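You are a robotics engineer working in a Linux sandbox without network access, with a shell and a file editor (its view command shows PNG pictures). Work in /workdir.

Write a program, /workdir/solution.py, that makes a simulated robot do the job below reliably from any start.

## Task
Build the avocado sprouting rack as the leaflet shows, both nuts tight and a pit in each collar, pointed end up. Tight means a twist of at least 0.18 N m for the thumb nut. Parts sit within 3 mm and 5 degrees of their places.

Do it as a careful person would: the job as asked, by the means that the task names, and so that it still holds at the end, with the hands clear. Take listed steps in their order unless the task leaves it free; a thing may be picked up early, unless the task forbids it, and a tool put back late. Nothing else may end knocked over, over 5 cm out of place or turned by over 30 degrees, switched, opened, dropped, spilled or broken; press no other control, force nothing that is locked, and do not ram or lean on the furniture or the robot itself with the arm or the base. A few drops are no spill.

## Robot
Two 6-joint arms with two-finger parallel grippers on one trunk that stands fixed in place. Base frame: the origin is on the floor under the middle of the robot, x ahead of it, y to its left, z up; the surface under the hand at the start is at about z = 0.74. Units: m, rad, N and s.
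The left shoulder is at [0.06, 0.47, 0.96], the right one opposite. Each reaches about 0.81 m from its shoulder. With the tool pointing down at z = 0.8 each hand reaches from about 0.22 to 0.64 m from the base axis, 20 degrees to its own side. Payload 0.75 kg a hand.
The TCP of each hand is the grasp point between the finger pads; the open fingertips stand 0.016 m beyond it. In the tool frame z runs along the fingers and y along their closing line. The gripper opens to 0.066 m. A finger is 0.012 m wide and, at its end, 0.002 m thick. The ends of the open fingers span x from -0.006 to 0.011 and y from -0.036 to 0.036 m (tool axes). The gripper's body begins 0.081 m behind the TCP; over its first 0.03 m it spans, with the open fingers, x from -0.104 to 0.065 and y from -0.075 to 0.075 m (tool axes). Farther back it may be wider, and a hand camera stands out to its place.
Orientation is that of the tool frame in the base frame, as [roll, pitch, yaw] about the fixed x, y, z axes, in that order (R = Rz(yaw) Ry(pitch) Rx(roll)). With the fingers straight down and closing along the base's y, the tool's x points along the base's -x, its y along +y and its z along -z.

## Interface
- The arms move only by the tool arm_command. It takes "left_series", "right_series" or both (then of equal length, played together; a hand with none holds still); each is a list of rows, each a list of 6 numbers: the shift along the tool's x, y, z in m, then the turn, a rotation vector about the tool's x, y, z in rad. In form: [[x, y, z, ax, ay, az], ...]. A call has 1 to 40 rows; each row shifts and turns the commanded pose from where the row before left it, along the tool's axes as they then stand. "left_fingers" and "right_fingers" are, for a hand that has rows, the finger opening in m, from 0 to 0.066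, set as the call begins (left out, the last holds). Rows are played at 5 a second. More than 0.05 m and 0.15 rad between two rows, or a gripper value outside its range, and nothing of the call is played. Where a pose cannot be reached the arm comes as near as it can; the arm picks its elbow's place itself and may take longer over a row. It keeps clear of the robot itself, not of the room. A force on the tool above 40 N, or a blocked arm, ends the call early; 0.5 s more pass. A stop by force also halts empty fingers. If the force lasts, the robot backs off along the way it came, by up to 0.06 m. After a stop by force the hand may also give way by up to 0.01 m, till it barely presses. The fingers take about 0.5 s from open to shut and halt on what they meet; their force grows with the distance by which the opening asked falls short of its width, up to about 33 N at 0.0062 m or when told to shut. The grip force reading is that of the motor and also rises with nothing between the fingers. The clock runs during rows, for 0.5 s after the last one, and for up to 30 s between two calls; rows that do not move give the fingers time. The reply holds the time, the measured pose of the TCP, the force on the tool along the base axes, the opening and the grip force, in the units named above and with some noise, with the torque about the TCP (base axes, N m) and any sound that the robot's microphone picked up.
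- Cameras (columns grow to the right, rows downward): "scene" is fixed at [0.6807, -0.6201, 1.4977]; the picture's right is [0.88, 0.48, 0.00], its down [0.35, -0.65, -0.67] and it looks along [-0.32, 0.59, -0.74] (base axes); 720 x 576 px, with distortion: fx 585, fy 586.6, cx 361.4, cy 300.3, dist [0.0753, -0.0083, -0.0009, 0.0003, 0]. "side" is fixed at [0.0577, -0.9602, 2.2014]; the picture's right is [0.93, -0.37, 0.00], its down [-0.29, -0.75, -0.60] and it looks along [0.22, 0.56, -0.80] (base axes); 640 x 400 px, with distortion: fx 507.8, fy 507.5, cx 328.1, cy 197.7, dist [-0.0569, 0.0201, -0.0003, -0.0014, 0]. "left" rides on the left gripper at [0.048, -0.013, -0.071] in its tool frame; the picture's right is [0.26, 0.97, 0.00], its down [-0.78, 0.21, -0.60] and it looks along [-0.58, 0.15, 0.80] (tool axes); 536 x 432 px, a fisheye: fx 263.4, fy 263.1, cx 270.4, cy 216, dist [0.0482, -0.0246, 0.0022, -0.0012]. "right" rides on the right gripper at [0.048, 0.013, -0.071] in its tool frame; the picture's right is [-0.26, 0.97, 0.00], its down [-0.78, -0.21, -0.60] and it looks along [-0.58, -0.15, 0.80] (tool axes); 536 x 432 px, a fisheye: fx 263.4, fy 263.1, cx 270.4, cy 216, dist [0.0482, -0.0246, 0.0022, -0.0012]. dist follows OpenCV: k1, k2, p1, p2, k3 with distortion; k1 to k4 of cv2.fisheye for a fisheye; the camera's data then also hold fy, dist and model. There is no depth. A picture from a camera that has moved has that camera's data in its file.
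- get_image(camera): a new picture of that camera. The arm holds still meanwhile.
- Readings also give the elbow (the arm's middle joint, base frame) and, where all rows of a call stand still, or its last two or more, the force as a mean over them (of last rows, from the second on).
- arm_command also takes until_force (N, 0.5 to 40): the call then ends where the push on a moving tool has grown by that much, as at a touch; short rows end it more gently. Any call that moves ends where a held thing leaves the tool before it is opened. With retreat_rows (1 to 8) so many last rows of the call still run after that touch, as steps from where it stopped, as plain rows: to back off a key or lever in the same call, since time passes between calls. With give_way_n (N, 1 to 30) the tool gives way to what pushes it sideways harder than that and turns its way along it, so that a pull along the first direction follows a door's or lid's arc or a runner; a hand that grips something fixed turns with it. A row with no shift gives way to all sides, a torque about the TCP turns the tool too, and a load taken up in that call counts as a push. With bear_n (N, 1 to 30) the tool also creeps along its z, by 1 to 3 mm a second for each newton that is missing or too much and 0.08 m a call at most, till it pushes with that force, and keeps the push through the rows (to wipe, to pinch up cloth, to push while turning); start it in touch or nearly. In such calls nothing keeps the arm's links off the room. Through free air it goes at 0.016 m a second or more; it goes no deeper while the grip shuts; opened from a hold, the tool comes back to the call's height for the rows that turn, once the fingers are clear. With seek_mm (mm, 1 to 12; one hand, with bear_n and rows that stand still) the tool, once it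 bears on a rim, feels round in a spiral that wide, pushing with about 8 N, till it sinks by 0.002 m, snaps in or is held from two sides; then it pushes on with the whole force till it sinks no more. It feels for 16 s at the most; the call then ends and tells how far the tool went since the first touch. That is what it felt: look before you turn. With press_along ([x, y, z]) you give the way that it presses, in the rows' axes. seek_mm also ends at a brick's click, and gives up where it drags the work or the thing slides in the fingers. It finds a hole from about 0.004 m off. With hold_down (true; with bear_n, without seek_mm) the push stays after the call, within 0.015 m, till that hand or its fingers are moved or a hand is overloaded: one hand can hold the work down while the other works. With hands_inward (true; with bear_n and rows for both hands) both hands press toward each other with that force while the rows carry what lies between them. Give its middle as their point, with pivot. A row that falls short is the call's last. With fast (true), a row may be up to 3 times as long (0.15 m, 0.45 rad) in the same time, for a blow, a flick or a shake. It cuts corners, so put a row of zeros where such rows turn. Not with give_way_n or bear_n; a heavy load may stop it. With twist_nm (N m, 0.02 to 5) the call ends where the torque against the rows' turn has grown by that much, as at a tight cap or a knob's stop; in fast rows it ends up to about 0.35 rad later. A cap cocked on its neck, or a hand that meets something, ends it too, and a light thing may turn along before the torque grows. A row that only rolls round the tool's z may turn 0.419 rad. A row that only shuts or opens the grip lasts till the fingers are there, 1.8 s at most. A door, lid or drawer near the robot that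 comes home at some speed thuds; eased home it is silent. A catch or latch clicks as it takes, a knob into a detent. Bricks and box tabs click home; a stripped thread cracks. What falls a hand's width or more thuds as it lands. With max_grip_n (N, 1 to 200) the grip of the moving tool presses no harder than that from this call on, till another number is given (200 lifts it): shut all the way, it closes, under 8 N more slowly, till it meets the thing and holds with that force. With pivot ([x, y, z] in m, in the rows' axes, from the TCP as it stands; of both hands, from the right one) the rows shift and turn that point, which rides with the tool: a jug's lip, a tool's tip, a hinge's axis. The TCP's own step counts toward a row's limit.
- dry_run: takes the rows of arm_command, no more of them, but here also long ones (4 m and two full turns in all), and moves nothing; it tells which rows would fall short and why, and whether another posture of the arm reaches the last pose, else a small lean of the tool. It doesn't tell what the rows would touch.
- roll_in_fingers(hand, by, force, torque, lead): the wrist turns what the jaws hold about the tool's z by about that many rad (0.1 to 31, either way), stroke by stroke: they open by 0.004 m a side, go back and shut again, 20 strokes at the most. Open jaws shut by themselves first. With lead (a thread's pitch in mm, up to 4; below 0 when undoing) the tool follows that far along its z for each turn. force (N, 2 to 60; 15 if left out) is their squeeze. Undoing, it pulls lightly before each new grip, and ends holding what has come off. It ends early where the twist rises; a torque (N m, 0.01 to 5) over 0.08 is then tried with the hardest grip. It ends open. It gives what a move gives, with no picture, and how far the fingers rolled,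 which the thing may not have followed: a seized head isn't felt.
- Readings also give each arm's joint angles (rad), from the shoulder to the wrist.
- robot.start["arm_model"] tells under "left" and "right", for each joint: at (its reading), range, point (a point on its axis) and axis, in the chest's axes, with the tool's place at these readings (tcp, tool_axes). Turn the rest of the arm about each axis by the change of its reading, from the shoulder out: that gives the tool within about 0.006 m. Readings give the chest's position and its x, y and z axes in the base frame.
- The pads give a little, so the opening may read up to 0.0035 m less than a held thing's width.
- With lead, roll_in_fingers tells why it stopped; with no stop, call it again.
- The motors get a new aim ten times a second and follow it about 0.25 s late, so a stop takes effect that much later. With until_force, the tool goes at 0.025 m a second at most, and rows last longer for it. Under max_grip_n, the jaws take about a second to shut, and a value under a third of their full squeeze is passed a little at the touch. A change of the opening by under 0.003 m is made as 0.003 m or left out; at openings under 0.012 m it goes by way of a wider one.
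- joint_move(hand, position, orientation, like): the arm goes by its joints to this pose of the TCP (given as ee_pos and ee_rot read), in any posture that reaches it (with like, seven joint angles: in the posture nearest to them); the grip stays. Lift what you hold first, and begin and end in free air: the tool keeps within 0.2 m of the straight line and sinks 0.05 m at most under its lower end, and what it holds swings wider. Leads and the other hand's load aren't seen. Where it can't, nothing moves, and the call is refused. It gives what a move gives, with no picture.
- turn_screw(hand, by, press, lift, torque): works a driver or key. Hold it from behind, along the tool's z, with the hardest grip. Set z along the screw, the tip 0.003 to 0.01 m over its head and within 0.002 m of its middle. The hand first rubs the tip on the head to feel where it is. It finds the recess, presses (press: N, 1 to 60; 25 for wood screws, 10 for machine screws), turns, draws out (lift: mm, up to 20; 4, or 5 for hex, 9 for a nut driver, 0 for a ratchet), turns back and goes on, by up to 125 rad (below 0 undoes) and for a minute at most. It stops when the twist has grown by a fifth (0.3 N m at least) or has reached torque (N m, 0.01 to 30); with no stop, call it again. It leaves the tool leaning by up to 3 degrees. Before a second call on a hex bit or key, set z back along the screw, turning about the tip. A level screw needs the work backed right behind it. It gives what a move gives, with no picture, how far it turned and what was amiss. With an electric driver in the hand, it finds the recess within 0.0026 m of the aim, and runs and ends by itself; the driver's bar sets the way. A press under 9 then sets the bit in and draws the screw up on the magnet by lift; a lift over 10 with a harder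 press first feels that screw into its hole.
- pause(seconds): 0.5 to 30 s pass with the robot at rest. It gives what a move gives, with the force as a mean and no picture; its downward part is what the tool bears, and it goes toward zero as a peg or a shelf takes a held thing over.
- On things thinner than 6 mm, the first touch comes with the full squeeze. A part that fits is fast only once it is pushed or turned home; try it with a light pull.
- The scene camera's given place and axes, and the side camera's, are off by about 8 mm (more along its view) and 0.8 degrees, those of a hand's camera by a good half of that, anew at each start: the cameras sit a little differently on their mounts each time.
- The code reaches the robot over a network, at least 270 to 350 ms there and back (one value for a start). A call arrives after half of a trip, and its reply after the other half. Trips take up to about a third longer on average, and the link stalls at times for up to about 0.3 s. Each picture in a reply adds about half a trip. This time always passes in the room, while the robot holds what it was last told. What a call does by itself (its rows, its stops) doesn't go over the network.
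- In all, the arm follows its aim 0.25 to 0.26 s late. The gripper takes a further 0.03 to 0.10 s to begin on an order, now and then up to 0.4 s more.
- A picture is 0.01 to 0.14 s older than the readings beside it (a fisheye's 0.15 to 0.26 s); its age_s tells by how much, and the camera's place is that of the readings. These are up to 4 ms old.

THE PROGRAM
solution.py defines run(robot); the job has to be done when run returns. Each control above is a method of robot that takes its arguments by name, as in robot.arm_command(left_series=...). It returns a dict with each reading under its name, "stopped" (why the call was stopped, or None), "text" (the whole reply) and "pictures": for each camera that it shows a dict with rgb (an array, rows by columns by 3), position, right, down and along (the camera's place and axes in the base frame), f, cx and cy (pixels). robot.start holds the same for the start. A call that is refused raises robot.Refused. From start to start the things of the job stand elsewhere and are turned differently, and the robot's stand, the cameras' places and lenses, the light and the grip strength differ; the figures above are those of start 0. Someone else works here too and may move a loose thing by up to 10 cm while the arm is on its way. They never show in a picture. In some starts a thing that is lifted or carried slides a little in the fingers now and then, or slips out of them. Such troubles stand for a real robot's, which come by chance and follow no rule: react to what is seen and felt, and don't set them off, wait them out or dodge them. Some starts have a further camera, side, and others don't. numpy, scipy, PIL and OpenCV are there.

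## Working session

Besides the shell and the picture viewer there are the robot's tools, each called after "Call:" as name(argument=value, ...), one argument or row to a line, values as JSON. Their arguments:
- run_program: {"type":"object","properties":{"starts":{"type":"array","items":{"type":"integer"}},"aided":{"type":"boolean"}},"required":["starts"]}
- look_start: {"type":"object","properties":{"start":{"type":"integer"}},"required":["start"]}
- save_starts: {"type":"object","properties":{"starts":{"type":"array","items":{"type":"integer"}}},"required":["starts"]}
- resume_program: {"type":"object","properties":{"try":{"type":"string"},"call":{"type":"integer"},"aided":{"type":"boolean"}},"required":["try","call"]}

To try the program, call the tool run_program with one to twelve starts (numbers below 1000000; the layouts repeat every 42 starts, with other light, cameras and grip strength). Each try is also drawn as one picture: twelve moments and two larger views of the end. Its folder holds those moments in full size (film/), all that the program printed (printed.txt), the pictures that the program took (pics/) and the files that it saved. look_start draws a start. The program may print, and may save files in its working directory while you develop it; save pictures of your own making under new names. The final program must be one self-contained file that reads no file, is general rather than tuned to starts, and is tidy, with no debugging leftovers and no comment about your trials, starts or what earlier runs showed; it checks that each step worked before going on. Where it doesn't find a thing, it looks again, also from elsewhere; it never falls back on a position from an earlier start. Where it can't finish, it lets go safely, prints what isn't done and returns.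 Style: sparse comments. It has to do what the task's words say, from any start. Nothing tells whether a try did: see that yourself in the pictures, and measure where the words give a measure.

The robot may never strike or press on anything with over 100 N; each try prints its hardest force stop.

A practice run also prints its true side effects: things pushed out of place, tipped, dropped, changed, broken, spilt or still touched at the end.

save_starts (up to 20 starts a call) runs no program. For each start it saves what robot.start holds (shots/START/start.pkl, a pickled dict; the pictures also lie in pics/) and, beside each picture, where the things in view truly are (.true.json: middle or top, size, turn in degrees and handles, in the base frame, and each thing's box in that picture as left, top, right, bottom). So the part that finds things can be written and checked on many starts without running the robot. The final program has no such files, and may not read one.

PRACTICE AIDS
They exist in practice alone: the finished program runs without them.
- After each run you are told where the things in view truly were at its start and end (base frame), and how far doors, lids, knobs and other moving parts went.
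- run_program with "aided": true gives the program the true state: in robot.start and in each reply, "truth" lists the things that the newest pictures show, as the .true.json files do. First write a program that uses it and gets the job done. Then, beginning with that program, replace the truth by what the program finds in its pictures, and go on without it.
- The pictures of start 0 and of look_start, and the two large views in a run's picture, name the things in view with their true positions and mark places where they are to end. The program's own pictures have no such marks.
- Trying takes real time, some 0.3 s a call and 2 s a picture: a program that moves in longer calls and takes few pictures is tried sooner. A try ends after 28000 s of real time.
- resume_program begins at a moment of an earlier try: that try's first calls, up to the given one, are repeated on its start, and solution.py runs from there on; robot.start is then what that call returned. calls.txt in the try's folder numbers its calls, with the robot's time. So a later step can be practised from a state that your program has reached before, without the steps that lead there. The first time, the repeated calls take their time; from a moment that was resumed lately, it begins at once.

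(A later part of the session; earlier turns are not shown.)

```bash
cd /workdir; cat src/a_geom.py src/b_errors.py src/c_arm.py
```

```text
"""Builds the avocado sprouting rack: posts, rail, nuts, vases, collars, pits."""
import collections
import contextlib
import copy
import functools
import itertools

import cv2
import numpy as np
from scipy.linalg import block_diag
from scipy.spatial import KDTree
from scipy.spatial.transform import Rotation

MM = 1e-3
DEG = np.pi / 180
TABLE = 0.74
UP = np.array([0.0, 0.0, 1.0])
SIDE = {"right": 1, "left": -1}
OTHER = {"right": "left", "left": "right"}
OPEN = 0.066


class Failed(Exception):
    """A step that did not work."""


class NoWay(Failed):
    """A pose that an arm cannot get to."""


class Twisted(Failed):
    """A turn that ended at the twist asked for."""


class Slipped(Failed):
    """A move that ended as the fingers lost what they held."""


class Missing(Failed):
    """A part that the pictures or the fingers don't find where it is thought to be."""

    def __init__(self, thing):
        super().__init__(f"the {name(thing.kind)} is not where it should be")
        self.thing = thing


# ---------------------------------------------------------------- geometry

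def norm(v):
    return np.linalg.norm(v, axis=-1)


def unit(v):
    return v / (norm(v)[..., None] + 1e-12)


def turn(v):
    return cv2.Rodrigues(np.asarray(v, float))[0]


def turn_of(R):
    return Rotation.from_matrix(R).as_rotvec()


def rot_y(a):
    c, s = np.cos(a), np.sin(a)
    return np.array([[c, 0, s], [0, 1, 0], [-s, 0, c]])


def rot_z(a):
    c, s = np.cos(a), np.sin(a)
    return np.array([[c, -s, 0], [s, c, 0], [0, 0, 1]])


def wrap(a, period=2 * np.pi):
    return (a + period / 2) % period - period / 2


class Pose:
    def __init__(self, p=(0, 0, 0), R=np.eye(3)):
        self.p, self.R = np.array(p, float), np.array(R, float)

    def __matmul__(self, other):
        if isinstance(other, Pose):
            return Pose(self.p + self.R @ other.p, self.R @ other.R)
        return np.asarray(other) @ self.R.T + self.p

    @property
    def inv(self):
        return Pose(-self.p @ self.R, self.R.T)

    @property
    def yaw(self):
        return np.arctan2(self.R[1, 0], self.R[0, 0])

    @property
    def lean(self):
        return np.arccos(np.clip(self.R[2, 2], -1, 1))

    def shifted(self, d):
        return Pose(self.p + d, self.R)

    def plus(self, x):
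        return Pose(self.p + x[:3], turn(x[3:]) @ self.R)

    def minus(self, other):
        return np.r_[self.p - other.p, turn_of(self.R @ other.R.T)]

    def change_from(self, other):
        return Pose(self.p, turn(turn_of(self.R @ other.R.T))) @ Pose(-other.p)


def upright(p, yaw=0.0):
    return Pose(p, rot_z(yaw))


def spun(pose, angle, about):
    return upright(about, angle) @ pose.shifted(-about)


def tool_pose(p, heading, tilt=0.0):
    """Fingers down, leaning by tilt towards the heading in which the hand camera looks."""
    return Pose(p, rot_z(heading) @ rot_y(np.pi - tilt))


# ---------------------------------------------------------------- kinematics

UPPER_ARM = np.array([0.06, 0.0, 0.3])
FOREARM = 0.3
HAND = 0.1997
Q_LOW = np.array([-2.9, -1.6, 0.4, -1.9, 0.16, -2.85])
Q_HIGH = np.array([2.9, 1.18, 2.9, 1.9, 2.0, 2.85])


def shoulder(hand):
    return np.array([0.06, -0.47 * SIDE[hand], 0.96])


def chain(hand, q):
    """Tool pose, and a point on and the direction of each joint's axis."""
    R0 = rot_z(q[0])
    R1 = R0 @ rot_y(q[1])
    R2 = R1 @ rot_y(q[2])
    R3 = R2 @ rot_z(q[3])
    R4 = R3 @ rot_y(q[4])
    s = shoulder(hand)
    e = s + R1 @ UPPER_ARM
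    w = e + R2[:, 2] * FOREARM
    axes = np.array([UP, R1[:, 1], R2[:, 1], R3[:, 2], R4[:, 1], R4[:, 2]])
    return Pose(w + R4[:, 2] * HAND, R4 @ rot_z(q[5])), np.array([s, s, e, w, w, w]), axes


def forward(hand, q):
    return chain(hand, q)[0]


def inverse(hand, pose, near=None):
    """Joint angles with the elbow up, or None out of reach."""
    w = pose.p - pose.R[:, 2] * HAND - shoulder(hand)
    a, d = norm(UPPER_ARM), norm(w)
    cos = (d * d - a * a - FOREARM ** 2) / (2 * a * FOREARM)
    if abs(cos) >= 1:
        return None
    bend, offset = np.arccos(cos), np.arctan2(UPPER_ARM[0], UPPER_ARM[2])
    q0 = np.arctan2(w[1], w[0])
    q1 = np.arctan2(norm(w[:2]), w[2]) - np.arctan2(FOREARM * np.sin(bend), a + FOREARM * cos) - offset
    q2 = bend + offset
    M = (rot_z(q0) @ rot_y(q1 + q2)).T @ pose.R
    q = np.array([q0, q1, q2, np.arctan2(M[1, 2], M[0, 2]), np.arccos(np.clip(M[2, 2], -1, 1)),
                  np.arctan2(M[2, 1], -M[2, 0])])
    if near is not None:
        flipped = q * [1, 1, 1, 1, -1, 1] + [0, 0, 0, np.pi, 0, np.pi]
        q = min((near + wrap(c - near) for c in (q, flipped)), key=lambda c: norm(c - near))
    return q


def weight_torque(hand, q):
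    tool, points, axes = chain(hand, q)
    masses = ((1, 0.8, 0.3 * points[1] + 0.7 * points[2]), (2, 0.75, 0.4 * points[2] + 0.6 * points[3]),
              (5, 0.8, points[3] + tool.R @ [-0.01, 0, 0.085]))
    torque = np.zeros(6)
    for link, mass, centre in masses:
        arm = centre - points
        torque += (np.arange(6) <= link) * 9.81 * mass * (axes[:, 1] * arm[:, 0] - axes[:, 0] * arm[:, 1])
    return torque


class ArmErrors:
    """Joint offsets, bending under weight and the camera's seat: what separates reading and truth."""

    SPREAD = np.r_[[0.025, 0.012, 0.012, 0.06, 0.04, 0.04], [1e-4, 0.001, 0.002, 0.01, 0.01, 1e-4],
                   [0.005] * 3, [0.007] * 3]

    def __init__(self, hand, start):
        self.hand, self.x = hand, np.zeros(len(self.SPREAD))
        self.expected, self.spread = self.x.copy(), self.SPREAD.copy()
        self.nominal_mount = tool_reading(start, hand).inv @ camera_reading(start["pictures"][hand])

    def bend(self, q):
        return self.x[:6] + self.x[6:12] * weight_torque(self.hand, q)

    def tool(self, q):
        return forward(self.hand, q + self.bend(q))

    def joints(self, pose, near):
        q = inverse(self.hand, pose, near)
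        return None if q is None else q - self.bend(q)

    @property
    def mount(self):
        return self.nominal_mount.plus(self.x[12:18])

    def camera(self, q):
        return self.tool(q) @ self.mount

    def camera_slopes(self, q):
        tool, points, axes = chain(self.hand, q + self.bend(q))
        joints = np.vstack([np.cross(axes, tool @ self.mount.p - points).T, axes.T])
        return np.hstack([joints, joints * weight_torque(self.hand, q), np.kron(np.eye(2), tool.R)])


def tool_reading(reply, hand):
    return Pose(reply[f"{hand}_ee_pos"], Rotation.from_euler("xyz", reply[f"{hand}_ee_rot"]).as_matrix())


def camera_reading(picture):
    axes = np.array([picture["right"], picture["down"], picture["along"]]).T
    return Pose(picture["position"], Rotation.from_matrix(axes).as_matrix())


# ---------------------------------------------------------------- motion

TIP = np.array([3.4, 0, 15.7]) * MM
FRICTION = np.array([3.5, 9.0, 7.0, 1.0, 0.5, 2.5]) * 1e-3
SAG = np.array([0.0, 2.6, 2.6, 8.0, 8.0, 0.0]) * 1e-3


class Arm:
    """One arm, commanded in true poses; what its motors read is mapped through the calibration."""

    def __init__(self, rig, hand):
        self.rig, self.hand = rig, hand
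        self.errors = ArmErrors(hand, rig.last)
        self.order = self.q - self.sag(self.q)
        self.held = self.hold = self.white = None

    def reading(self, name):
        return self.rig.last[f"{self.hand}_{name}"]

    @property
    def q(self):
        a, s = self.reading("joint angles"), SIDE[self.hand]
        rough = np.array([s * a[0], a[1], a[3], s * a[4], a[5], s * a[6]])
        q = inverse(self.hand, tool_reading(self.rig.last, self.hand), rough)
        return rough if q is None else q

    @property
    def pose(self):
        return self.errors.tool(self.q)

    @property
    def width(self):
        return self.reading("grip_width")

    @property
    def holding(self):
        return self.width > 0.4 * self.held.shape.box[1, 1] + 4 * MM

    @property
    def lead(self):
        """How far the motors' aim lies ahead of the joints: taken up by friction, or pressing."""
        return self.order - self.q + self.sag(self.q)

    @property
    def body(self):
        return Thing("hand", gripper(round(self.width / MM)), self.pose)

    @property
    def limbs(self):
        return [self.body, forearm(self.hand, self.q)]

    def bulk(self):
        """Points on the hand and on what it holds, in the tool frame, and the room that each needs."""
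        hand = self.body.shape
        load = self.hold.inv @ self.held.shape.hull if self.held else np.zeros((0, 3))
        return np.vstack([hand.points, load]), np.r_[hand.room, np.zeros(len(load))]

    def sag(self, q):
        return SAG * weight_torque(self.hand, q)

    def joints(self, pose, near=None):
        q = self.errors.joints(pose, self.q if near is None else near)
        if q is None:
            raise Failed(f"out of the {self.hand} arm's reach")
        return q

    def send(self, orders, fingers=None, **options):
        rows, longest = [], np.array([0.036, 0.125]) * (3 if options.get("fast") else 1)
        for a, b in zip([self.order, *orders], orders):
            for n in itertools.count(1):
                poses = [forward(self.hand, q) for q in np.linspace(a, b, n + 1)]
                steps = np.array([np.r_[s.p, turn_of(s.R)] for s in (c.inv @ d for c, d in zip(poses, poses[1:]))])
                if (norm(steps.reshape(-1, 2, 3)) < longest).all():
                    break
            rows += steps.tolist()
        if fingers is not None:
            options[f"{self.hand}_fingers"] = float(np.clip(fingers, 0, OPEN))
        self.order = orders[-1]
        for first in range(0, len(rows), 40):
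            reply = self.rig.call("arm_command", **{f"{self.hand}_series": rows[first:first + 40]}, **options)
            if reply["stopped"]:
                self.order = self.q - self.sag(self.q)
                stop = Twisted if "torque grew" in reply["stopped"] else Slipped if "left the tool" in reply["stopped"] else Failed
                raise stop(f"the {self.hand} arm {reply['stopped']}")

    def follow(self, path, free=True, **options):
        """Runs through joint angles, leading each joint by its friction."""
        q, lead, orders = self.q, np.clip(self.lead, -FRICTION, FRICTION), []
        for ahead in path:
            lead = np.clip(lead + 8 * (ahead - q), -FRICTION, FRICTION)
            q = ahead
            orders.append(q + lead - self.sag(q))
        self.send(orders + orders[-1:], **options)
        if free:
            self.rest()

    def rest(self):
        """In free air no more than friction can hold a joint back."""
        self.order = self.order - self.lead + np.clip(self.lead, -1.3 * FRICTION - 0.003, 1.3 * FRICTION + 0.003)

    def trace(self, poses, **options):
        self.follow(list(itertools.accumulate(poses, lambda q, pose: self.joints(pose, q), initial=self.q))[1:], **options)

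    def move(self, goal, step=0.02, **options):
        start, change = self.pose, goal.minus(self.pose)
        n = 1 + int(max(norm(change[:3]) / step, norm(change[3:]) / (4 * step)))
        self.trace([start.plus(change * i / n) for i in range(1, n + 1)], **options)

    def rise(self, height, step=0.02, **options):
        self.move(within_reach(self.hand, self.pose.shifted(UP * height)), step, **options)

    def settle(self, goal, tolerance, points=TIP[None], tries=8):
        """Creeps up on a pose close by, till points of the tool are level with it within the tolerance."""
        lead = np.clip(self.lead, -FRICTION, FRICTION)
        for _ in range(tries):
            if norm((goal @ points - self.pose @ points) * [1, 1, 0.35]).max() < tolerance:
                break
            error = self.joints(goal) - self.q
            wanted = np.where(abs(error) > 1.5e-3, np.sign(error) * FRICTION, lead)
            self.send([self.order + 0.7 * error + 0.8 * (wanted - lead)] * 2)
            lead = wanted
        say('      settled', _, ((self.pose @ points - goal @ points) / MM).round(1).ravel())  # dev

    def relax(self):
        """Stops pressing, without moving."""
        self.send([self.q - self.sag(self.q) + np.clip(self.lead, -FRICTION, FRICTION) * 0.3] * 2)

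    def fingers(self, width, rows=3, **options):
        self.send([self.order] * rows, fingers=width, **options)


class Rig:
    """The robot and its latest readings."""

    def __init__(self, robot):
        self.robot, self.last = robot, robot.start
        self.arms = {hand: Arm(self, hand) for hand in SIDE}

    def call(self, name, **arguments):
        try:
            reply = getattr(self.robot, name)(**arguments)
        except self.robot.Refused as refusal:
            raise Failed(f"{name} was refused: {refusal}") from None
        if "left_ee_pos" in reply:
            self.last = reply
            for arm in self.arms.values():
                if arm.held:
                    arm.held.pose = arm.pose @ arm.hold.inv
        return reply

    def picture(self, camera):
        return self.call("get_image", camera=camera)["pictures"][camera]
```

```bash
cd /workdir; cat src/f_shapes.py src/f_shapez.py src/g_fit.py
```

```text
# ---------------------------------------------------------------- shapes

class Sweep:
    """A solid or a hole whose section, round, square or a board's, grows by a margin that changes with height."""

    def __init__(self, section, profile, x=0.0, hole=False):
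        self.section, self.x, self.hole = section, x * MM, hole
        self.margin, self.z = np.array(profile, float).T * MM
        self.board = None if isinstance(section, str) else np.array(section, float) * MM

    def ring(self):
        if self.board is not None:
            half = np.vstack([self.board[::-1], self.board * [-1, 1]])
            points = np.vstack([half, -half])
            a = unit(np.roll(points, -1, 0) - points)[:, ::-1] * [1, -1]
            b = np.roll(a, 1, 0)
            return points, (a + b) / (1 + (a * b).sum(1))[:, None]
        if self.section == "square":
            return np.zeros((4, 2)), np.array([[1.0, 1], [-1, 1], [-1, -1], [1, -1]])
        a = np.linspace(0, 2 * np.pi, 48, endpoint=False)
        return np.zeros((48, 2)), np.c_[np.cos(a), np.sin(a)] * 1.001

    def edges(self):
        """Both ends of each edge and the normals of the faces that meet in it."""
        points, outward = self.ring()
        flat = points + outward * self.margin[:, None, None] + [self.x, 0]
        corners = np.dstack([flat, np.broadcast_to(self.z[:, None], flat.shape[:2])])
        onward = np.roll(corners, -1, 1)
        faces = unit(np.cross(onward[:-1] - corners[1:], onward[1:] - corners[:-1])) * (-1 if self.hole else 1)
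        cap = np.broadcast_to(UP, faces[:1].shape)
        capped = np.concatenate([-cap, faces, cap])
        rings = np.stack([corners, onward, capped[:-1], capped[1:]], 2)
        seams = np.stack([corners[:-1], corners[1:], faces, np.roll(faces, 1, 1)], 2)
        return np.concatenate([rings, seams]).reshape(-1, 4, 3)

    def distance(self, points):
        x, y, z = abs(points[..., 0] - self.x), abs(points[..., 1]), points[..., 2]
        if self.board is not None:
            side = np.maximum(y - np.interp(x, *self.board.T), x - self.board[-1, 0])
        else:
            side = np.maximum(x, y) if self.section == "square" else np.hypot(x, y)
        side = side - np.interp(z, self.z, self.margin)
        ends = np.maximum(self.z[0] - z, z - self.z[-1])
        if self.hole:
            return np.maximum(side, ends - MM)
        return np.hypot(np.maximum(side, 0), np.maximum(ends, 0)) + np.minimum(np.maximum(side, ends), 0)


class Shape:
    """A part, standing on z = 0, with points along all its edges."""

    def __init__(self, *sweeps, spacing=2 * MM):
        self.sweeps = sweeps
        edges = np.concatenate([s.edges() for s in sweeps])
        length = norm(edges[:, 1] - edges[:, 0])
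        count = np.ceil(length / spacing).astype(int)
        a, b, *normals = np.repeat(edges, count, 0).transpose(1, 0, 2)
        share = np.concatenate([(np.arange(n) + 0.5) / n for n in count])
        self.points, self.tangents, self.normals = a + share[:, None] * (b - a), unit(b - a), np.array(normals)
        self.lengths = np.repeat(length / count, count)
        self.sharp = (self.normals[0] * self.normals[1]).sum(1) < np.cos(35 * DEG)
        self.box = np.array([self.points.min(0), self.points.max(0)])
        self.height = self.box[1, 2]
        self.hull = self.points[np.unique(self.points // (6 * MM), axis=0, return_index=True)[1]]
        inside = np.random.default_rng(0).uniform(*self.box, (3000, 3))
        self.inside = inside[self.distance(inside) < -MM][:100]

    def distance(self, points, holes=True):
        d = np.min([s.distance(points) for s in self.sweeps if not s.hole], 0)
        return np.max([d] + [-s.distance(points) for s in self.sweeps if s.hole and holes], 0)

    def outline(self, eye):
        """Indices of the points on creases that face the eye and on the silhouette."""
        front = np.einsum("kni,ni->kn", self.normals, eye - self.points) > 0
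        return np.flatnonzero((front[0] != front[1]) | (self.sharp & front[0]))

    def hides(self, points, eye):
        rays, enter, leave = crossing(self.box, points, eye)
        hidden = enter < leave
        steps = enter[hidden, None] + (leave - enter)[hidden, None] * np.linspace(0, 1, 20) ** 1.5
        hidden[hidden] = (self.distance(points[hidden, None] + steps[..., None] * rays[hidden, None]) < -0.25 * MM).any(1)
        return hidden


def crossing(box, points, eye):
    """The rays from points to the eye, and where they enter and leave a box."""
    rays = unit(eye - points)
    bounds = (box[:, None] - points) / (rays + 1e-12)
    return rays, np.maximum(bounds.min(0).max(1), 1.2 * MM), np.minimum(bounds.max(0).min(1), norm(eye - points))


class Gripper:
    """A gripper's bulk at an opening in mm: boxes, and points on them with the room that each needs."""

    BODY = np.array([[[-22, -77, -97], [30, 77, -73]], [[30, -32, -100], [66, 32, -69]], [[-104, -28, -138], [-60, 28, -94]],
                     [[-60, -25, -133], [20, 25, -97]], [[-45, -45, -245], [45, 45, -132]]]) * MM

    def __init__(self, opening):
        corners = finger_corners(opening * MM)
        rings = np.linspace(corners[:, :-1], corners[:, 1:], 4, axis=2)
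        slices = np.concatenate([rings[:, :, :-1], rings[:, :, 1:]], 3).reshape(-1, 8, 3)
        self.boxes = np.concatenate([self.BODY, np.stack([slices.min(1), slices.max(1)], 1)])
        self.box = np.array([self.boxes.min((0, 1)), self.boxes.max((0, 1))])
        points = [np.linspace(rings, np.roll(rings, 1, 3), 3, endpoint=False).reshape(-1, 3)]
        for low, high in self.BODY:
            inside = np.stack(np.meshgrid(*(np.linspace(a, b, 2 + int((b - a) / 0.016)) for a, b in zip(low, high))), -1)
            points.append(inside[((inside == low) | (inside == high)).any(-1)])
        self.points = np.concatenate(points)
        self.room = np.interp(self.points[:, 2], [-0.07, -0.02, 0.01], [7 * MM, 1.5 * MM, 0])

    def distance(self, points):
        beyond = np.maximum(self.boxes[:, 0] - points[:, None], points[:, None] - self.boxes[:, 1])
        return norm(np.maximum(beyond, 0)).min(1)

    def hides(self, points, eye):
        return np.any([np.less(*crossing(box + [[-1.5 * MM], [1.5 * MM]], points, eye)[1:]) for box in self.boxes], 0)


gripper = functools.cache(Gripper)


SLOTS = np.array([-99, -33, 33, 99])
SOCKETS = np.array([-152, 152])

# In mm, as the cameras see them: chamfers are left out.
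BASE = Shape(Sweep([(164, 39), (168.2, 37.9), (171.3, 34.8), (172.4, 30.6)], [(0, 0), (0, 20.7)]),
             *(Sweep("round", [(23.5, 16), (23.5, 20.7)], x, hole=True) for x in SLOTS),
             *(Sweep("square", [(7.5, 5.5), (7.5, 20.7)], x, hole=True) for x in SOCKETS))
RAIL = Shape(Sweep([(118, 29.9), (140, 14.9), (166, 14.9), (170, 10.8)], [(0, 0.5), (0, 10.6)]),
             *(Sweep("round", [(23, 0.5), (23, 10.6)], x, hole=True) for x in SLOTS),
             *(Sweep("round", [(3.3, 0.5), (3.3, 10.6)], x, hole=True) for x in SOCKETS))
POST = Shape(Sweep("square", [(6.8, 0.3), (6.8, 15), (9.8, 15), (9.8, 74.3)]), Sweep("round", [(2.5, 74.3), (2.5, 96)]))
LIMB = Shape(Sweep("round", [(40, 0), (40, 320)]), spacing=40 * MM)
HOLDER = Shape(Sweep([(60, 20), (60.1, 19.9)], [(0, -4), (0, 15)]))
NUT = Shape(Sweep("round", [(8.3, 0), (8.3, 7.2), (12.2, 7.2), (12.2, 19.7)]), Sweep("round", [(3.1, 0), (3.1, 19.7)], hole=True))
VASE = Shape(Sweep("round", [(21.9, 0), (21.9, 109.7)]), Sweep("round", [(19.8, 5), (19.8, 109.7)], hole=True))
COLLAR = Shape(Sweep("round", [(17.4, 0), (17.4, 8.2), (27.5, 8.2), (27.5, 19.6)]),
               Sweep("round", [(12.7, 0), (12.7, 10), (21.2, 19.6)], hole=True))
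PIT = Shape(Sweep("round", [(7, 0), (12.4, 2.5), (15.5, 7), (17.1, 12), (17.5, 18), (16.6, 25), (13.6, 32), (9.2, 38.5),
                            (4.8, 42.5), (1, 44.5)]))


# ---------------------------------------------------------------- fitting shapes to pictures

DICE = np.random.default_rng(0).normal(size=(1500, 6)) * np.linspace(0, 1.3, 1500)[:, None]


def spread(shift, angle, frame=np.eye(3), lever=np.zeros(3)):
    """Square root of a pose's covariance, from spreads in mm and degrees along a frame's axes and about a pivot."""
    root = np.kron(np.eye(2), frame) * np.r_[np.ones(3) * shift * MM, np.ones(3) * angle * DEG]
    root[:3] += np.cross(root[3:], lever, axis=0)
    return root


class Thing:
    """A shape at a pose, with the number of edge points that its last fit saw, the share it met, and its colour's."""

    DETAIL = 130

    def __init__(self, kind, shape, pose):
        self.kind, self.shape, self.pose = kind, shape, pose
        self.support = self.seen = self.tint = 0.0
        self.seat = None

    @property
    def middle(self):
        return self.pose @ self.shape.box.mean(0)

    @property
    def hull(self):
        return self.pose @ self.shape.hull

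    @property
    def merit(self):
        return self.support + 0.3 * min(self.tint, 0.6)

    @property
    def present(self):
        return self.seen >= 25 and self.support > 0.35 and self.merit > 0.5

    @property
    def gone(self):
        return self.seen >= 80 and self.merit < 0.42

    def distance(self, points):
        return self.shape.distance(self.pose.inv @ points)

    def hides(self, points, eye):
        return self.shape.hides(self.pose.inv @ points, self.pose.inv @ eye)

    def outline(self, view, others=(), most=260):
        """Points and tangents, in its own frame, of the edges that a view should show."""
        shape, eye = self.shape, self.pose.inv @ view.pose.p
        at = shape.outline(eye)
        at = at[view.shows(view.project(self.pose @ shape.points[at]))]
        rays = eye - shape.points[at]
        pixels = view.focal[0] * shape.lengths[at] * norm(np.cross(shape.tangents[at], rays)) / norm(rays) ** 2
        at = at[np.diff(np.cumsum(pixels) // max(2.5, pixels.sum() / most), prepend=0) > 0]
        for thing in [self, view.blocked] + [t for t in others if t is not self]:
            at = at[~thing.hides(self.pose @ shape.points[at], view.pose.p)]
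        return shape.points[at], shape.tangents[at]

    def edges(self, view, outline, reach):
        return Edges(view, self.pose @ outline[0], outline[1] @ self.pose.R.T, reach)

    def outlines(self, views, others):
        found = [(view, self.outline(view, others)) for view in views]
        return [(view, outline) for view, outline in found if len(outline[0]) >= 6]


class Sketch(Thing):
    """The edges that one view should show of several things, to be fitted as a whole about a pivot."""

    DETAIL = 300

    def __init__(self, things, pivot, view, others):
        super().__init__("sketch", None, Pose(pivot))
        lines = [(thing.pose, *thing.outline(view, others)) for thing in things]
        self.points = np.vstack([pose @ points - pivot for pose, points, _ in lines])
        self.tangents = np.vstack([tangents @ pose.R.T for pose, _, tangents in lines])

    def outline(self, view, others=()):
        return self.points, self.tangents


def search(thing, views, root, others=()):
    """Moves a thing to where its edges best meet those in the pictures, trying poses all over the given spread."""
    start = thing.pose
    for scale in (1, 0.5, 0.22, 0.1):
        trials = scale * DICE @ root.T
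        score = -0.5 * (np.linalg.solve(root, (trials + thing.pose.minus(start)).T) ** 2).sum(0)
        for view, outline in thing.outlines(views, others):
            outline = [o[::1 + len(o) // thing.DETAIL] for o in outline]
            shifts = thing.edges(view, outline, 1).by_pose(thing.pose.p) @ trials.T
            size = np.percentile(abs(shifts[:, -100:]), 70)
            reach = int(min(3 * size + 3, 60))
            contrast = thing.edges(view, outline, reach).contrast
            merit = cv2.GaussianBlur(contrast ** 2 / (contrast ** 2 + 0.12 ** 2), (0, 1), max(0.6, size / 7))
            merit = np.pad(merit - merit.mean(1, keepdims=True), ((0, 0), (1, 1)))
            at = np.clip(shifts + reach + 2.5, 0, 2 * reach + 4).astype(int)
            score += 0.7 * np.take_along_axis(merit, at, 1).sum(0)
        thing.pose = thing.pose.plus(trials[score.argmax()])


def refine(roots, views, others=()):
    """Fits things, each within its spread, to the edges; all views but the first may give way a little."""
    bodies = list(roots) + list(views)
    before = [b.pose for b in bodies]
    loose = [*roots.values(), spread(0.01, 0.01), *[spread(1.5, 0.25)] * (len(views) - 1)]
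    prior = block_diag(*[np.linalg.inv(root @ root.T) for root in loose])
    for reach in (6, 4, 3, 3, 3):
        if reach != 4:
            outlines = {thing: thing.outlines(views, others) for thing in roots}
        normal, gradient = prior.copy(), prior @ np.concatenate([b.pose.minus(p) for b, p in zip(bodies, before)])
        for i, thing in enumerate(roots):
            thing.support = thing.seen = 0
            for view, outline in outlines[thing]:
                edges = thing.edges(view, outline, reach)
                offset, strength = edges.nearest()
                J = np.hstack([edges.by_pose(thing.pose.p), -edges.by_pose(view.pose.p)])
                weight = 0.3 * strength / (0.4 ** 2 + (1.5 * offset / reach) ** 2) / (1 + (offset / reach) ** 2 * 4)
                at = np.r_[6 * i + np.arange(6), 6 * bodies.index(view) + np.arange(6)]
                normal[np.ix_(at, at)] += J.T * weight @ J
                gradient[at] -= J.T @ (weight * offset)
                thing.support += (strength * np.exp(-offset ** 2)).sum()
                thing.seen += len(offset)
            thing.support /= max(thing.seen, 1)
        for body, step in zip(bodies, np.linalg.solve(normal, -gradient).reshape(-1, 6)):
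            body.pose = body.pose.plus(step)
```

```bash
cd /workdir; cat src/i_scene.py
```

```text
# ---------------------------------------------------------------- the scene

PARTS = {"base": 1, "rail": 1, **dict.fromkeys(COLLARS, 1), "pit": 4, "vase": 4, "post": 2, "nut": 2}
SURE, FAIR = 0.68, 0.56
THREAD, PITCH = 6 * MM, 1 * MM

# In mm and degrees: how deep a part goes in, how true it is aimed, its play, and how far off it may be found to sit.
Fit = collections.namedtuple("Fit", "depth aim play off lean")
FITS = {POST: Fit(15, 0.7, 0.8, 4.5, 4), RAIL: Fit(21, 0.8, 0.8, 4.5, 4), NUT: Fit(4, 0.7, 1, 4.5, 15),
        VASE: Fit(77, 0.9, 0.6, 3.2, 4), COLLAR: Fit(8, 1, 1.5, 3, 4), PIT: Fit(2, 0.6, 1, 3, 4)}


class Seat:
    """Where a part goes in the rack, as a point (in mm) of each part that bears it."""

    def __init__(self, kind, anchors, thing=None):
        self.kind, self.anchors, self.thing = kind, anchors, thing
        self.fit = FITS.get(SHAPES[kind])
        self.tries, self.run, self.tight = 0, 0.0, False

    @property
    def supports(self):
        return [seat.thing for seat in self.anchors]

    @property
    def foot(self):
        return next(iter(self.anchors)).foot if self.anchors else self.thing

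    @property
    def pose(self):
        points = [(seat.thing or seat).pose @ (np.array(point) * MM) for seat, point in self.anchors.items()]
        along = self.foot.pose.R.T @ (points[-1] - points[0])
        yaw = np.arctan2(along[1], along[0]) if norm(along) > 0.1 else 0
        return Pose(np.mean(points, 0) - UP * min(self.run, THREAD), self.foot.pose.R @ rot_z(yaw))

    @property
    def done(self):
        return self.thing is not None and (self.tight or self.kind != "nut")

    def holds(self, thing, share=1.0):
        """Whether a part sits here, within a share of what is allowed; after many tries a little more will do."""
        off, share = (self.pose.inv @ thing.middle - thing.shape.box.mean(0)) / MM, share + 0.1 * max(self.tries - 2, 0)
        height = max(off[2], 0) if thing.shape is NUT else abs(off[2])
        return max(norm(off[:2]), height) < self.fit.off * share and (self.pose.inv @ thing.pose).lean < self.fit.lean * share * DEG

    def take(self, thing):
        lower = (self.pose.p - thing.pose.p)[2]
        if thing.shape is NUT and abs(lower) > 2.5 * MM:
            self.run = np.clip(min(self.run, THREAD) + lower, 0, THREAD)
        if thing.shape is not PIT:
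            thing.pose = Pose([*thing.middle[:2], self.pose.p[2]], self.pose.R)
        self.thing, thing.seat = thing, self

    def clear(self):
        self.thing.seat = None
        self.thing, self.run, self.tight = None, 0.0, False


class Spot:
    """A place on the table where a part waits for the other hand, or for a better hold."""

    supports, fit = (), Fit(0, 3, 0, 0, 0)

    def __init__(self, pose):
        self.pose, self.tries = pose, 0


def leaflet(base):
    """The rack's seats in the order of the leaflet's steps."""
    foot = Seat("base", {}, base)
    posts = [Seat("post", {foot: (x, 0, 7.3)}) for x in SOCKETS]
    rail = Seat("rail", {post: (0, 0, 75.6) for post in posts})
    nuts = [Seat("nut", {post: (0, 0, 93.1)}) for post in posts]
    vases = [Seat("vase", {foot: (x, 0, 16.7), rail: (x, 0, -66.2)}) for x in SLOTS]
    collars = [Seat(colour, {vase: (0, 0, 102.9)}) for colour, vase in zip(COLLARS, vases)]
    pits = [Seat("pit", {collars[i]: (0, 0, 8.5)}) for i in (1, 2, 0, 3)]
    return [*posts, rail, *nuts, *vases, *collars, *pits]


def standing(thing, scale=1):
    """How far a thing that stands still may be from where it is thought to be."""
    if thing.shape is BASE:
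        return spread(0.02, 0.005)
    if thing.seat:
        play, top = thing.seat.fit.play, UP * thing.shape.height
        return spread([play, play, 0.2], [0.02, 0.02, 0.3]) if thing.shape is RAIL else spread([play, play, 0.2], [0.3, 0.3, 1.5], lever=-top)
    tilt, yaw = (0.1, 0.8) if thing.shape is RAIL else (0.3, 1.5)
    return spread([2.5 * scale, 2.5 * scale, 0.7], [tilt, tilt, yaw * scale], lever=thing.pose.p - thing.middle)


def let_go(thing):
    """How far a thing may be from where it was set down."""
    return spread([1.5, 1.5, 2], 3, lever=thing.pose.p - thing.middle)


class Scene:
    """What is known about the table: its height and bare places, the parts, and whatever else stands on it."""

    def __init__(self):
        self.things, self.table, self.clutter, self.bare = [], TABLE, None, None
        self.lost = [Thing(kind, SHAPES[kind], None) for kind, count in PARTS.items() for _ in range(count)]
        self.base, self.home, self.up, self.astray = self.lost[0], None, UP, False

    @property
    def rack(self):
        return [self.base] + [thing for thing in self.things if thing.seat]

    def of(self, kind):
        return [thing for thing in self.things if thing.kind == kind]

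    def bears(self, thing):
        return any(other.seat and thing in other.seat.supports for other in self.things)

    def lose(self, thing):
        say('   lost', thing.kind, (thing.pose.p / MM).round(), round(thing.support, 2), thing.seen, round(thing.tint, 2))  # dev
        if thing.seat:
            thing.seat.clear()
        if thing in self.things:
            self.things.remove(thing)
            self.lost.append(thing)

    def carry(self, change):
        for thing in self.rack:
            thing.pose = change @ thing.pose

    def rebase(self, pose):
        """Puts the base, with all that stands in it, flat on the table at a new place."""
        self.home = Pose(pose.p, turn(np.cross(UP, self.up)) @ rot_z(pose.yaw))
        self.carry(self.home.change_from(self.base.pose))

    def discover(self, views, least, kinds=PARTS):
        """Finds lost things; the farther from where one was last, the better it has to fit."""
        def merit(thing, fit):
            return fit.merit - (0.6 * min(norm(fit.middle - thing.middle), 0.2) if thing.pose else 0)

        fallen = self.bare is not None
        for kind in kinds:
            lost = [thing for thing in self.lost if thing.kind == kind]
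            if not lost:
                continue
            heights = self.table + np.array([4, 21])[:1 + (fallen and kind != "base")] * MM
            fits = find(kind, len(lost) + 3, heights, fallen, views, self.things)
            fits += [fit for thing in lost if thing.pose for fit in verify(thing, 0.5 if thing.shape in (BASE, RAIL) else 4, views, self.things)]
            fits = [fit for fit in fits if fit.tint > 0.15 and fit.hull[:, 2].min() > self.table - 0.008]
            for thing, fit in sorted(itertools.product(lost, fits), key=lambda pair: -merit(*pair)):
                if thing in self.lost and merit(thing, fit) > least and not overlaps(fit, self.things):
                    if fallen: say('   found', kind, (fit.pose.p / MM).round(), round(fit.pose.lean / DEG), round(fit.support, 2), round(fit.tint, 2), sorted((round(merit(thing, f), 2) for f in fits), reverse=True)[:6])  # dev
                    thing.support, thing.tint, thing.seen = fit.support, fit.tint, fit.seen  # dev
                    if thing is self.base and fallen:
                        self.rebase(fit.pose)
                    else:
                        thing.pose = fit.pose
                    self.lost.remove(thing)
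                    self.things.append(thing)

    def map(self, views, landmarks):
        """Takes the table's height and slope from the parts, and notes what else stands on it."""
        rows = [np.array([t.pose.p for t in self.things if t.shape is shape]).reshape(-1, 3) for shape in (COLLAR, PIT)]
        x, _, z = np.vstack([row - row.sum(0) / max(len(row), 1) for row in rows]).T
        self.up = unit(np.cross([1, 0, x @ z / (x @ x + 0.01)], self.base.pose.R[:, 0]))
        self.up, self.table = self.up * np.sign(self.up[2]), self.base.pose.p[2] - 0.3 * MM
        self.rebase(self.base.pose)
        for a, b in itertools.combinations([post.pose.p for post in self.of("post")], 2):
            if abs(norm(b - a) - 0.08) < 4 * MM and min(a[2], b[2]) > self.table + 6 * MM:
                self.things.append(Thing("holder", HOLDER, upright((a + b) / 2, np.arctan2(*(b - a)[1::-1]))))
        apart = np.min([t.shape.distance(t.pose.inv @ landmarks, holes=False) for t in self.things], 0) > 0.015
        high = landmarks[apart & (landmarks[:, 2] > self.table + 0.025) & (landmarks[:, 0] > 0.35)]
        self.clutter = KDTree(high[KDTree(high).query(high, 4)[0][:, -1] < 0.04])
        bare = cv2.blur(likeness("table", grid(*BENCH, self.table), views), (3, 3)) > 0.35
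        self.bare = cv2.distanceTransform(np.pad(np.uint8(bare), 1), cv2.DIST_L2, 5)[1:-1, 1:-1] * CELL

    def match(self, view, pivot, start, root):
        """How the rack has to be moved to fit a view, or None; notes whether the view shows that it is elsewhere."""
        rack = Sketch([thing for thing in self.rack if thing.shape is not VASE], pivot, view, self.things)
        rack.pose = start @ rack.pose
        search(rack, [view], root)
        refine({rack: root}, [view])
        change, fits = rack.pose.change_from(Pose(pivot)), rack.support > 0.38
        say(f'      align {root[0, 0] / MM:.1f} {rack.support:.2f}/{rack.seen}', ((change @ pivot - pivot) / MM).round(1), (turn_of(change.R) / DEG).round(1), ((self.base.pose.p - self.home.p) / MM).round(1))  # dev
        self.astray = rack.seen >= 160 and not fits
        return change if rack.seen >= 40 and fits else None

    def align(self, views, pivot):
        """Shifts the rack to where the first view shows it, and the other views till they agree."""
        for scale, trust in ((1, 0.2), (4, 1)):
            root = spread([2.5 * scale, 2.5 * scale, 1.5], [0.02, 0.02, 0.5 * scale])
            if change := self.match(views[0], pivot, self.home.change_from(self.base.pose), root):
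                self.carry(change)
                self.home = self.home.plus(trust * self.base.pose.minus(self.home))
            if not self.astray:
                break
        for view in views[1:]:
            if not self.astray and (change := self.match(view, pivot, Pose(), spread(3, 0.4))):
                view.pose = change.inv @ view.pose

    def fit(self, roots, views):
        """Updates those of the things that the pictures show; seated ones are sought round their seats."""
        before, views = {thing: thing.pose for thing in roots}, [copy.copy(view) for view in views]
        for thing, root in roots.items():
            if thing.seat:
                thing.pose = thing.seat.pose
            search(thing, views, root, self.things)
        refine(roots, views, self.things)
        for thing in roots:
            thing.tint = tint(thing, views, self.things)
        show(roots, before, views, self.things)  # dev
        for thing in roots:
            if not thing.present or thing is self.base:
                thing.pose = before[thing]

    def locate(self, thing, roots, views, supports=()):
        """Fits a thing and what bears it, over ever wider spreads till the fit is good; False where it is not there."""
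        if supports or thing in self.rack:
            views = [copy.copy(view) for view in views]
            self.align(views, thing.middle)
        start, best = thing.pose, (0, None)
        for root in roots:
            thing.pose = start
            self.fit({**{support: standing(support) for support in supports}, thing: root}, views)
            if thing.present and thing.support > best[0] + 0.04:
                best = thing.support, thing.pose, thing.seen, thing.tint
            if best[0] > 0.56:
                break
        if best[1]:
            thing.support, thing.pose, thing.seen, thing.tint = best
        return bool(best[1])

    def review(self, things, views):
        """Takes things for lost that pictures ought to show and don't, and for loose where they sit askew."""
        for thing in things:
            close, seat = [view for view in nearest(views, thing.middle, 4) if norm(view.pose.p - thing.middle) < 0.35], thing.seat
            if len(close) >= 2:
                found = self.locate(thing, [let_go(thing) if seat else standing(thing)], close, seat.supports if seat else ())
                if seat: report('  review', thing, seat)  # dev
                if thing.gone:
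                    self.lose(thing)
                elif seat and found and seat.holds(thing):
                    seat.take(thing)
                elif seat and found and thing.shape is not NUT:
                    seat.clear()

    def clearance(self, points, room=0, without=(), also=()):
        """The least distance, up to 4 cm, from points to anything, lost things at their last places included."""
        gap = np.minimum(points[:, 2] - self.table, 0.04)
        if self.clutter is not None:
            gap = np.minimum(gap, self.clutter.query(points, distance_upper_bound=0.06)[0] - 0.015)
        for thing in [t for t in self.things + self.lost if t.pose and t not in without] + list(also):
            local = thing.pose.inv @ points
            near = (abs(local - np.clip(local, *thing.shape.box)) < 0.04).all(1)
            if near.any():
                gap[near] = np.minimum(gap[near], thing.shape.distance(local[near]))
        return (gap - room).min()

    def spots(self, thing, R, count):
        """Bare places for a thing that is turned so, as close as can be to both shoulders."""
        def free(place):
            foot = (outline + place) * [1, 1, 0] + UP * (self.table + 0.01)
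            cells = np.clip((foot[:, :2] - BENCH[0]) / CELL + 0.5, 0, np.array(self.bare.shape) - 1).astype(int)
            return self.bare[tuple(cells.T)].min() > 0.018 and all(t.distance(foot).min() > 0.025 for t in self.things if t is not thing)

        outline, places = resting(thing.shape, R, 0 * UP) @ thing.shape.hull, grid(*BENCH, self.table)[::3, ::3][self.bare[::3, ::3] > 0.028]
        far = np.max([norm(places - shoulder(hand)) for hand in SIDE], 0)
        found = []
        for place in places[np.argsort(np.maximum(far, 0.6) + 0.2 * abs(places[:, 0] - 0.35) + 0.1 * abs(places[:, 1]))]:
            if len(found) < count and all(norm(place - other) > 0.04 for other in found) and free(place):
                found.append(place)
        return [Spot(resting(thing.shape, R, place)) for place in found]
```

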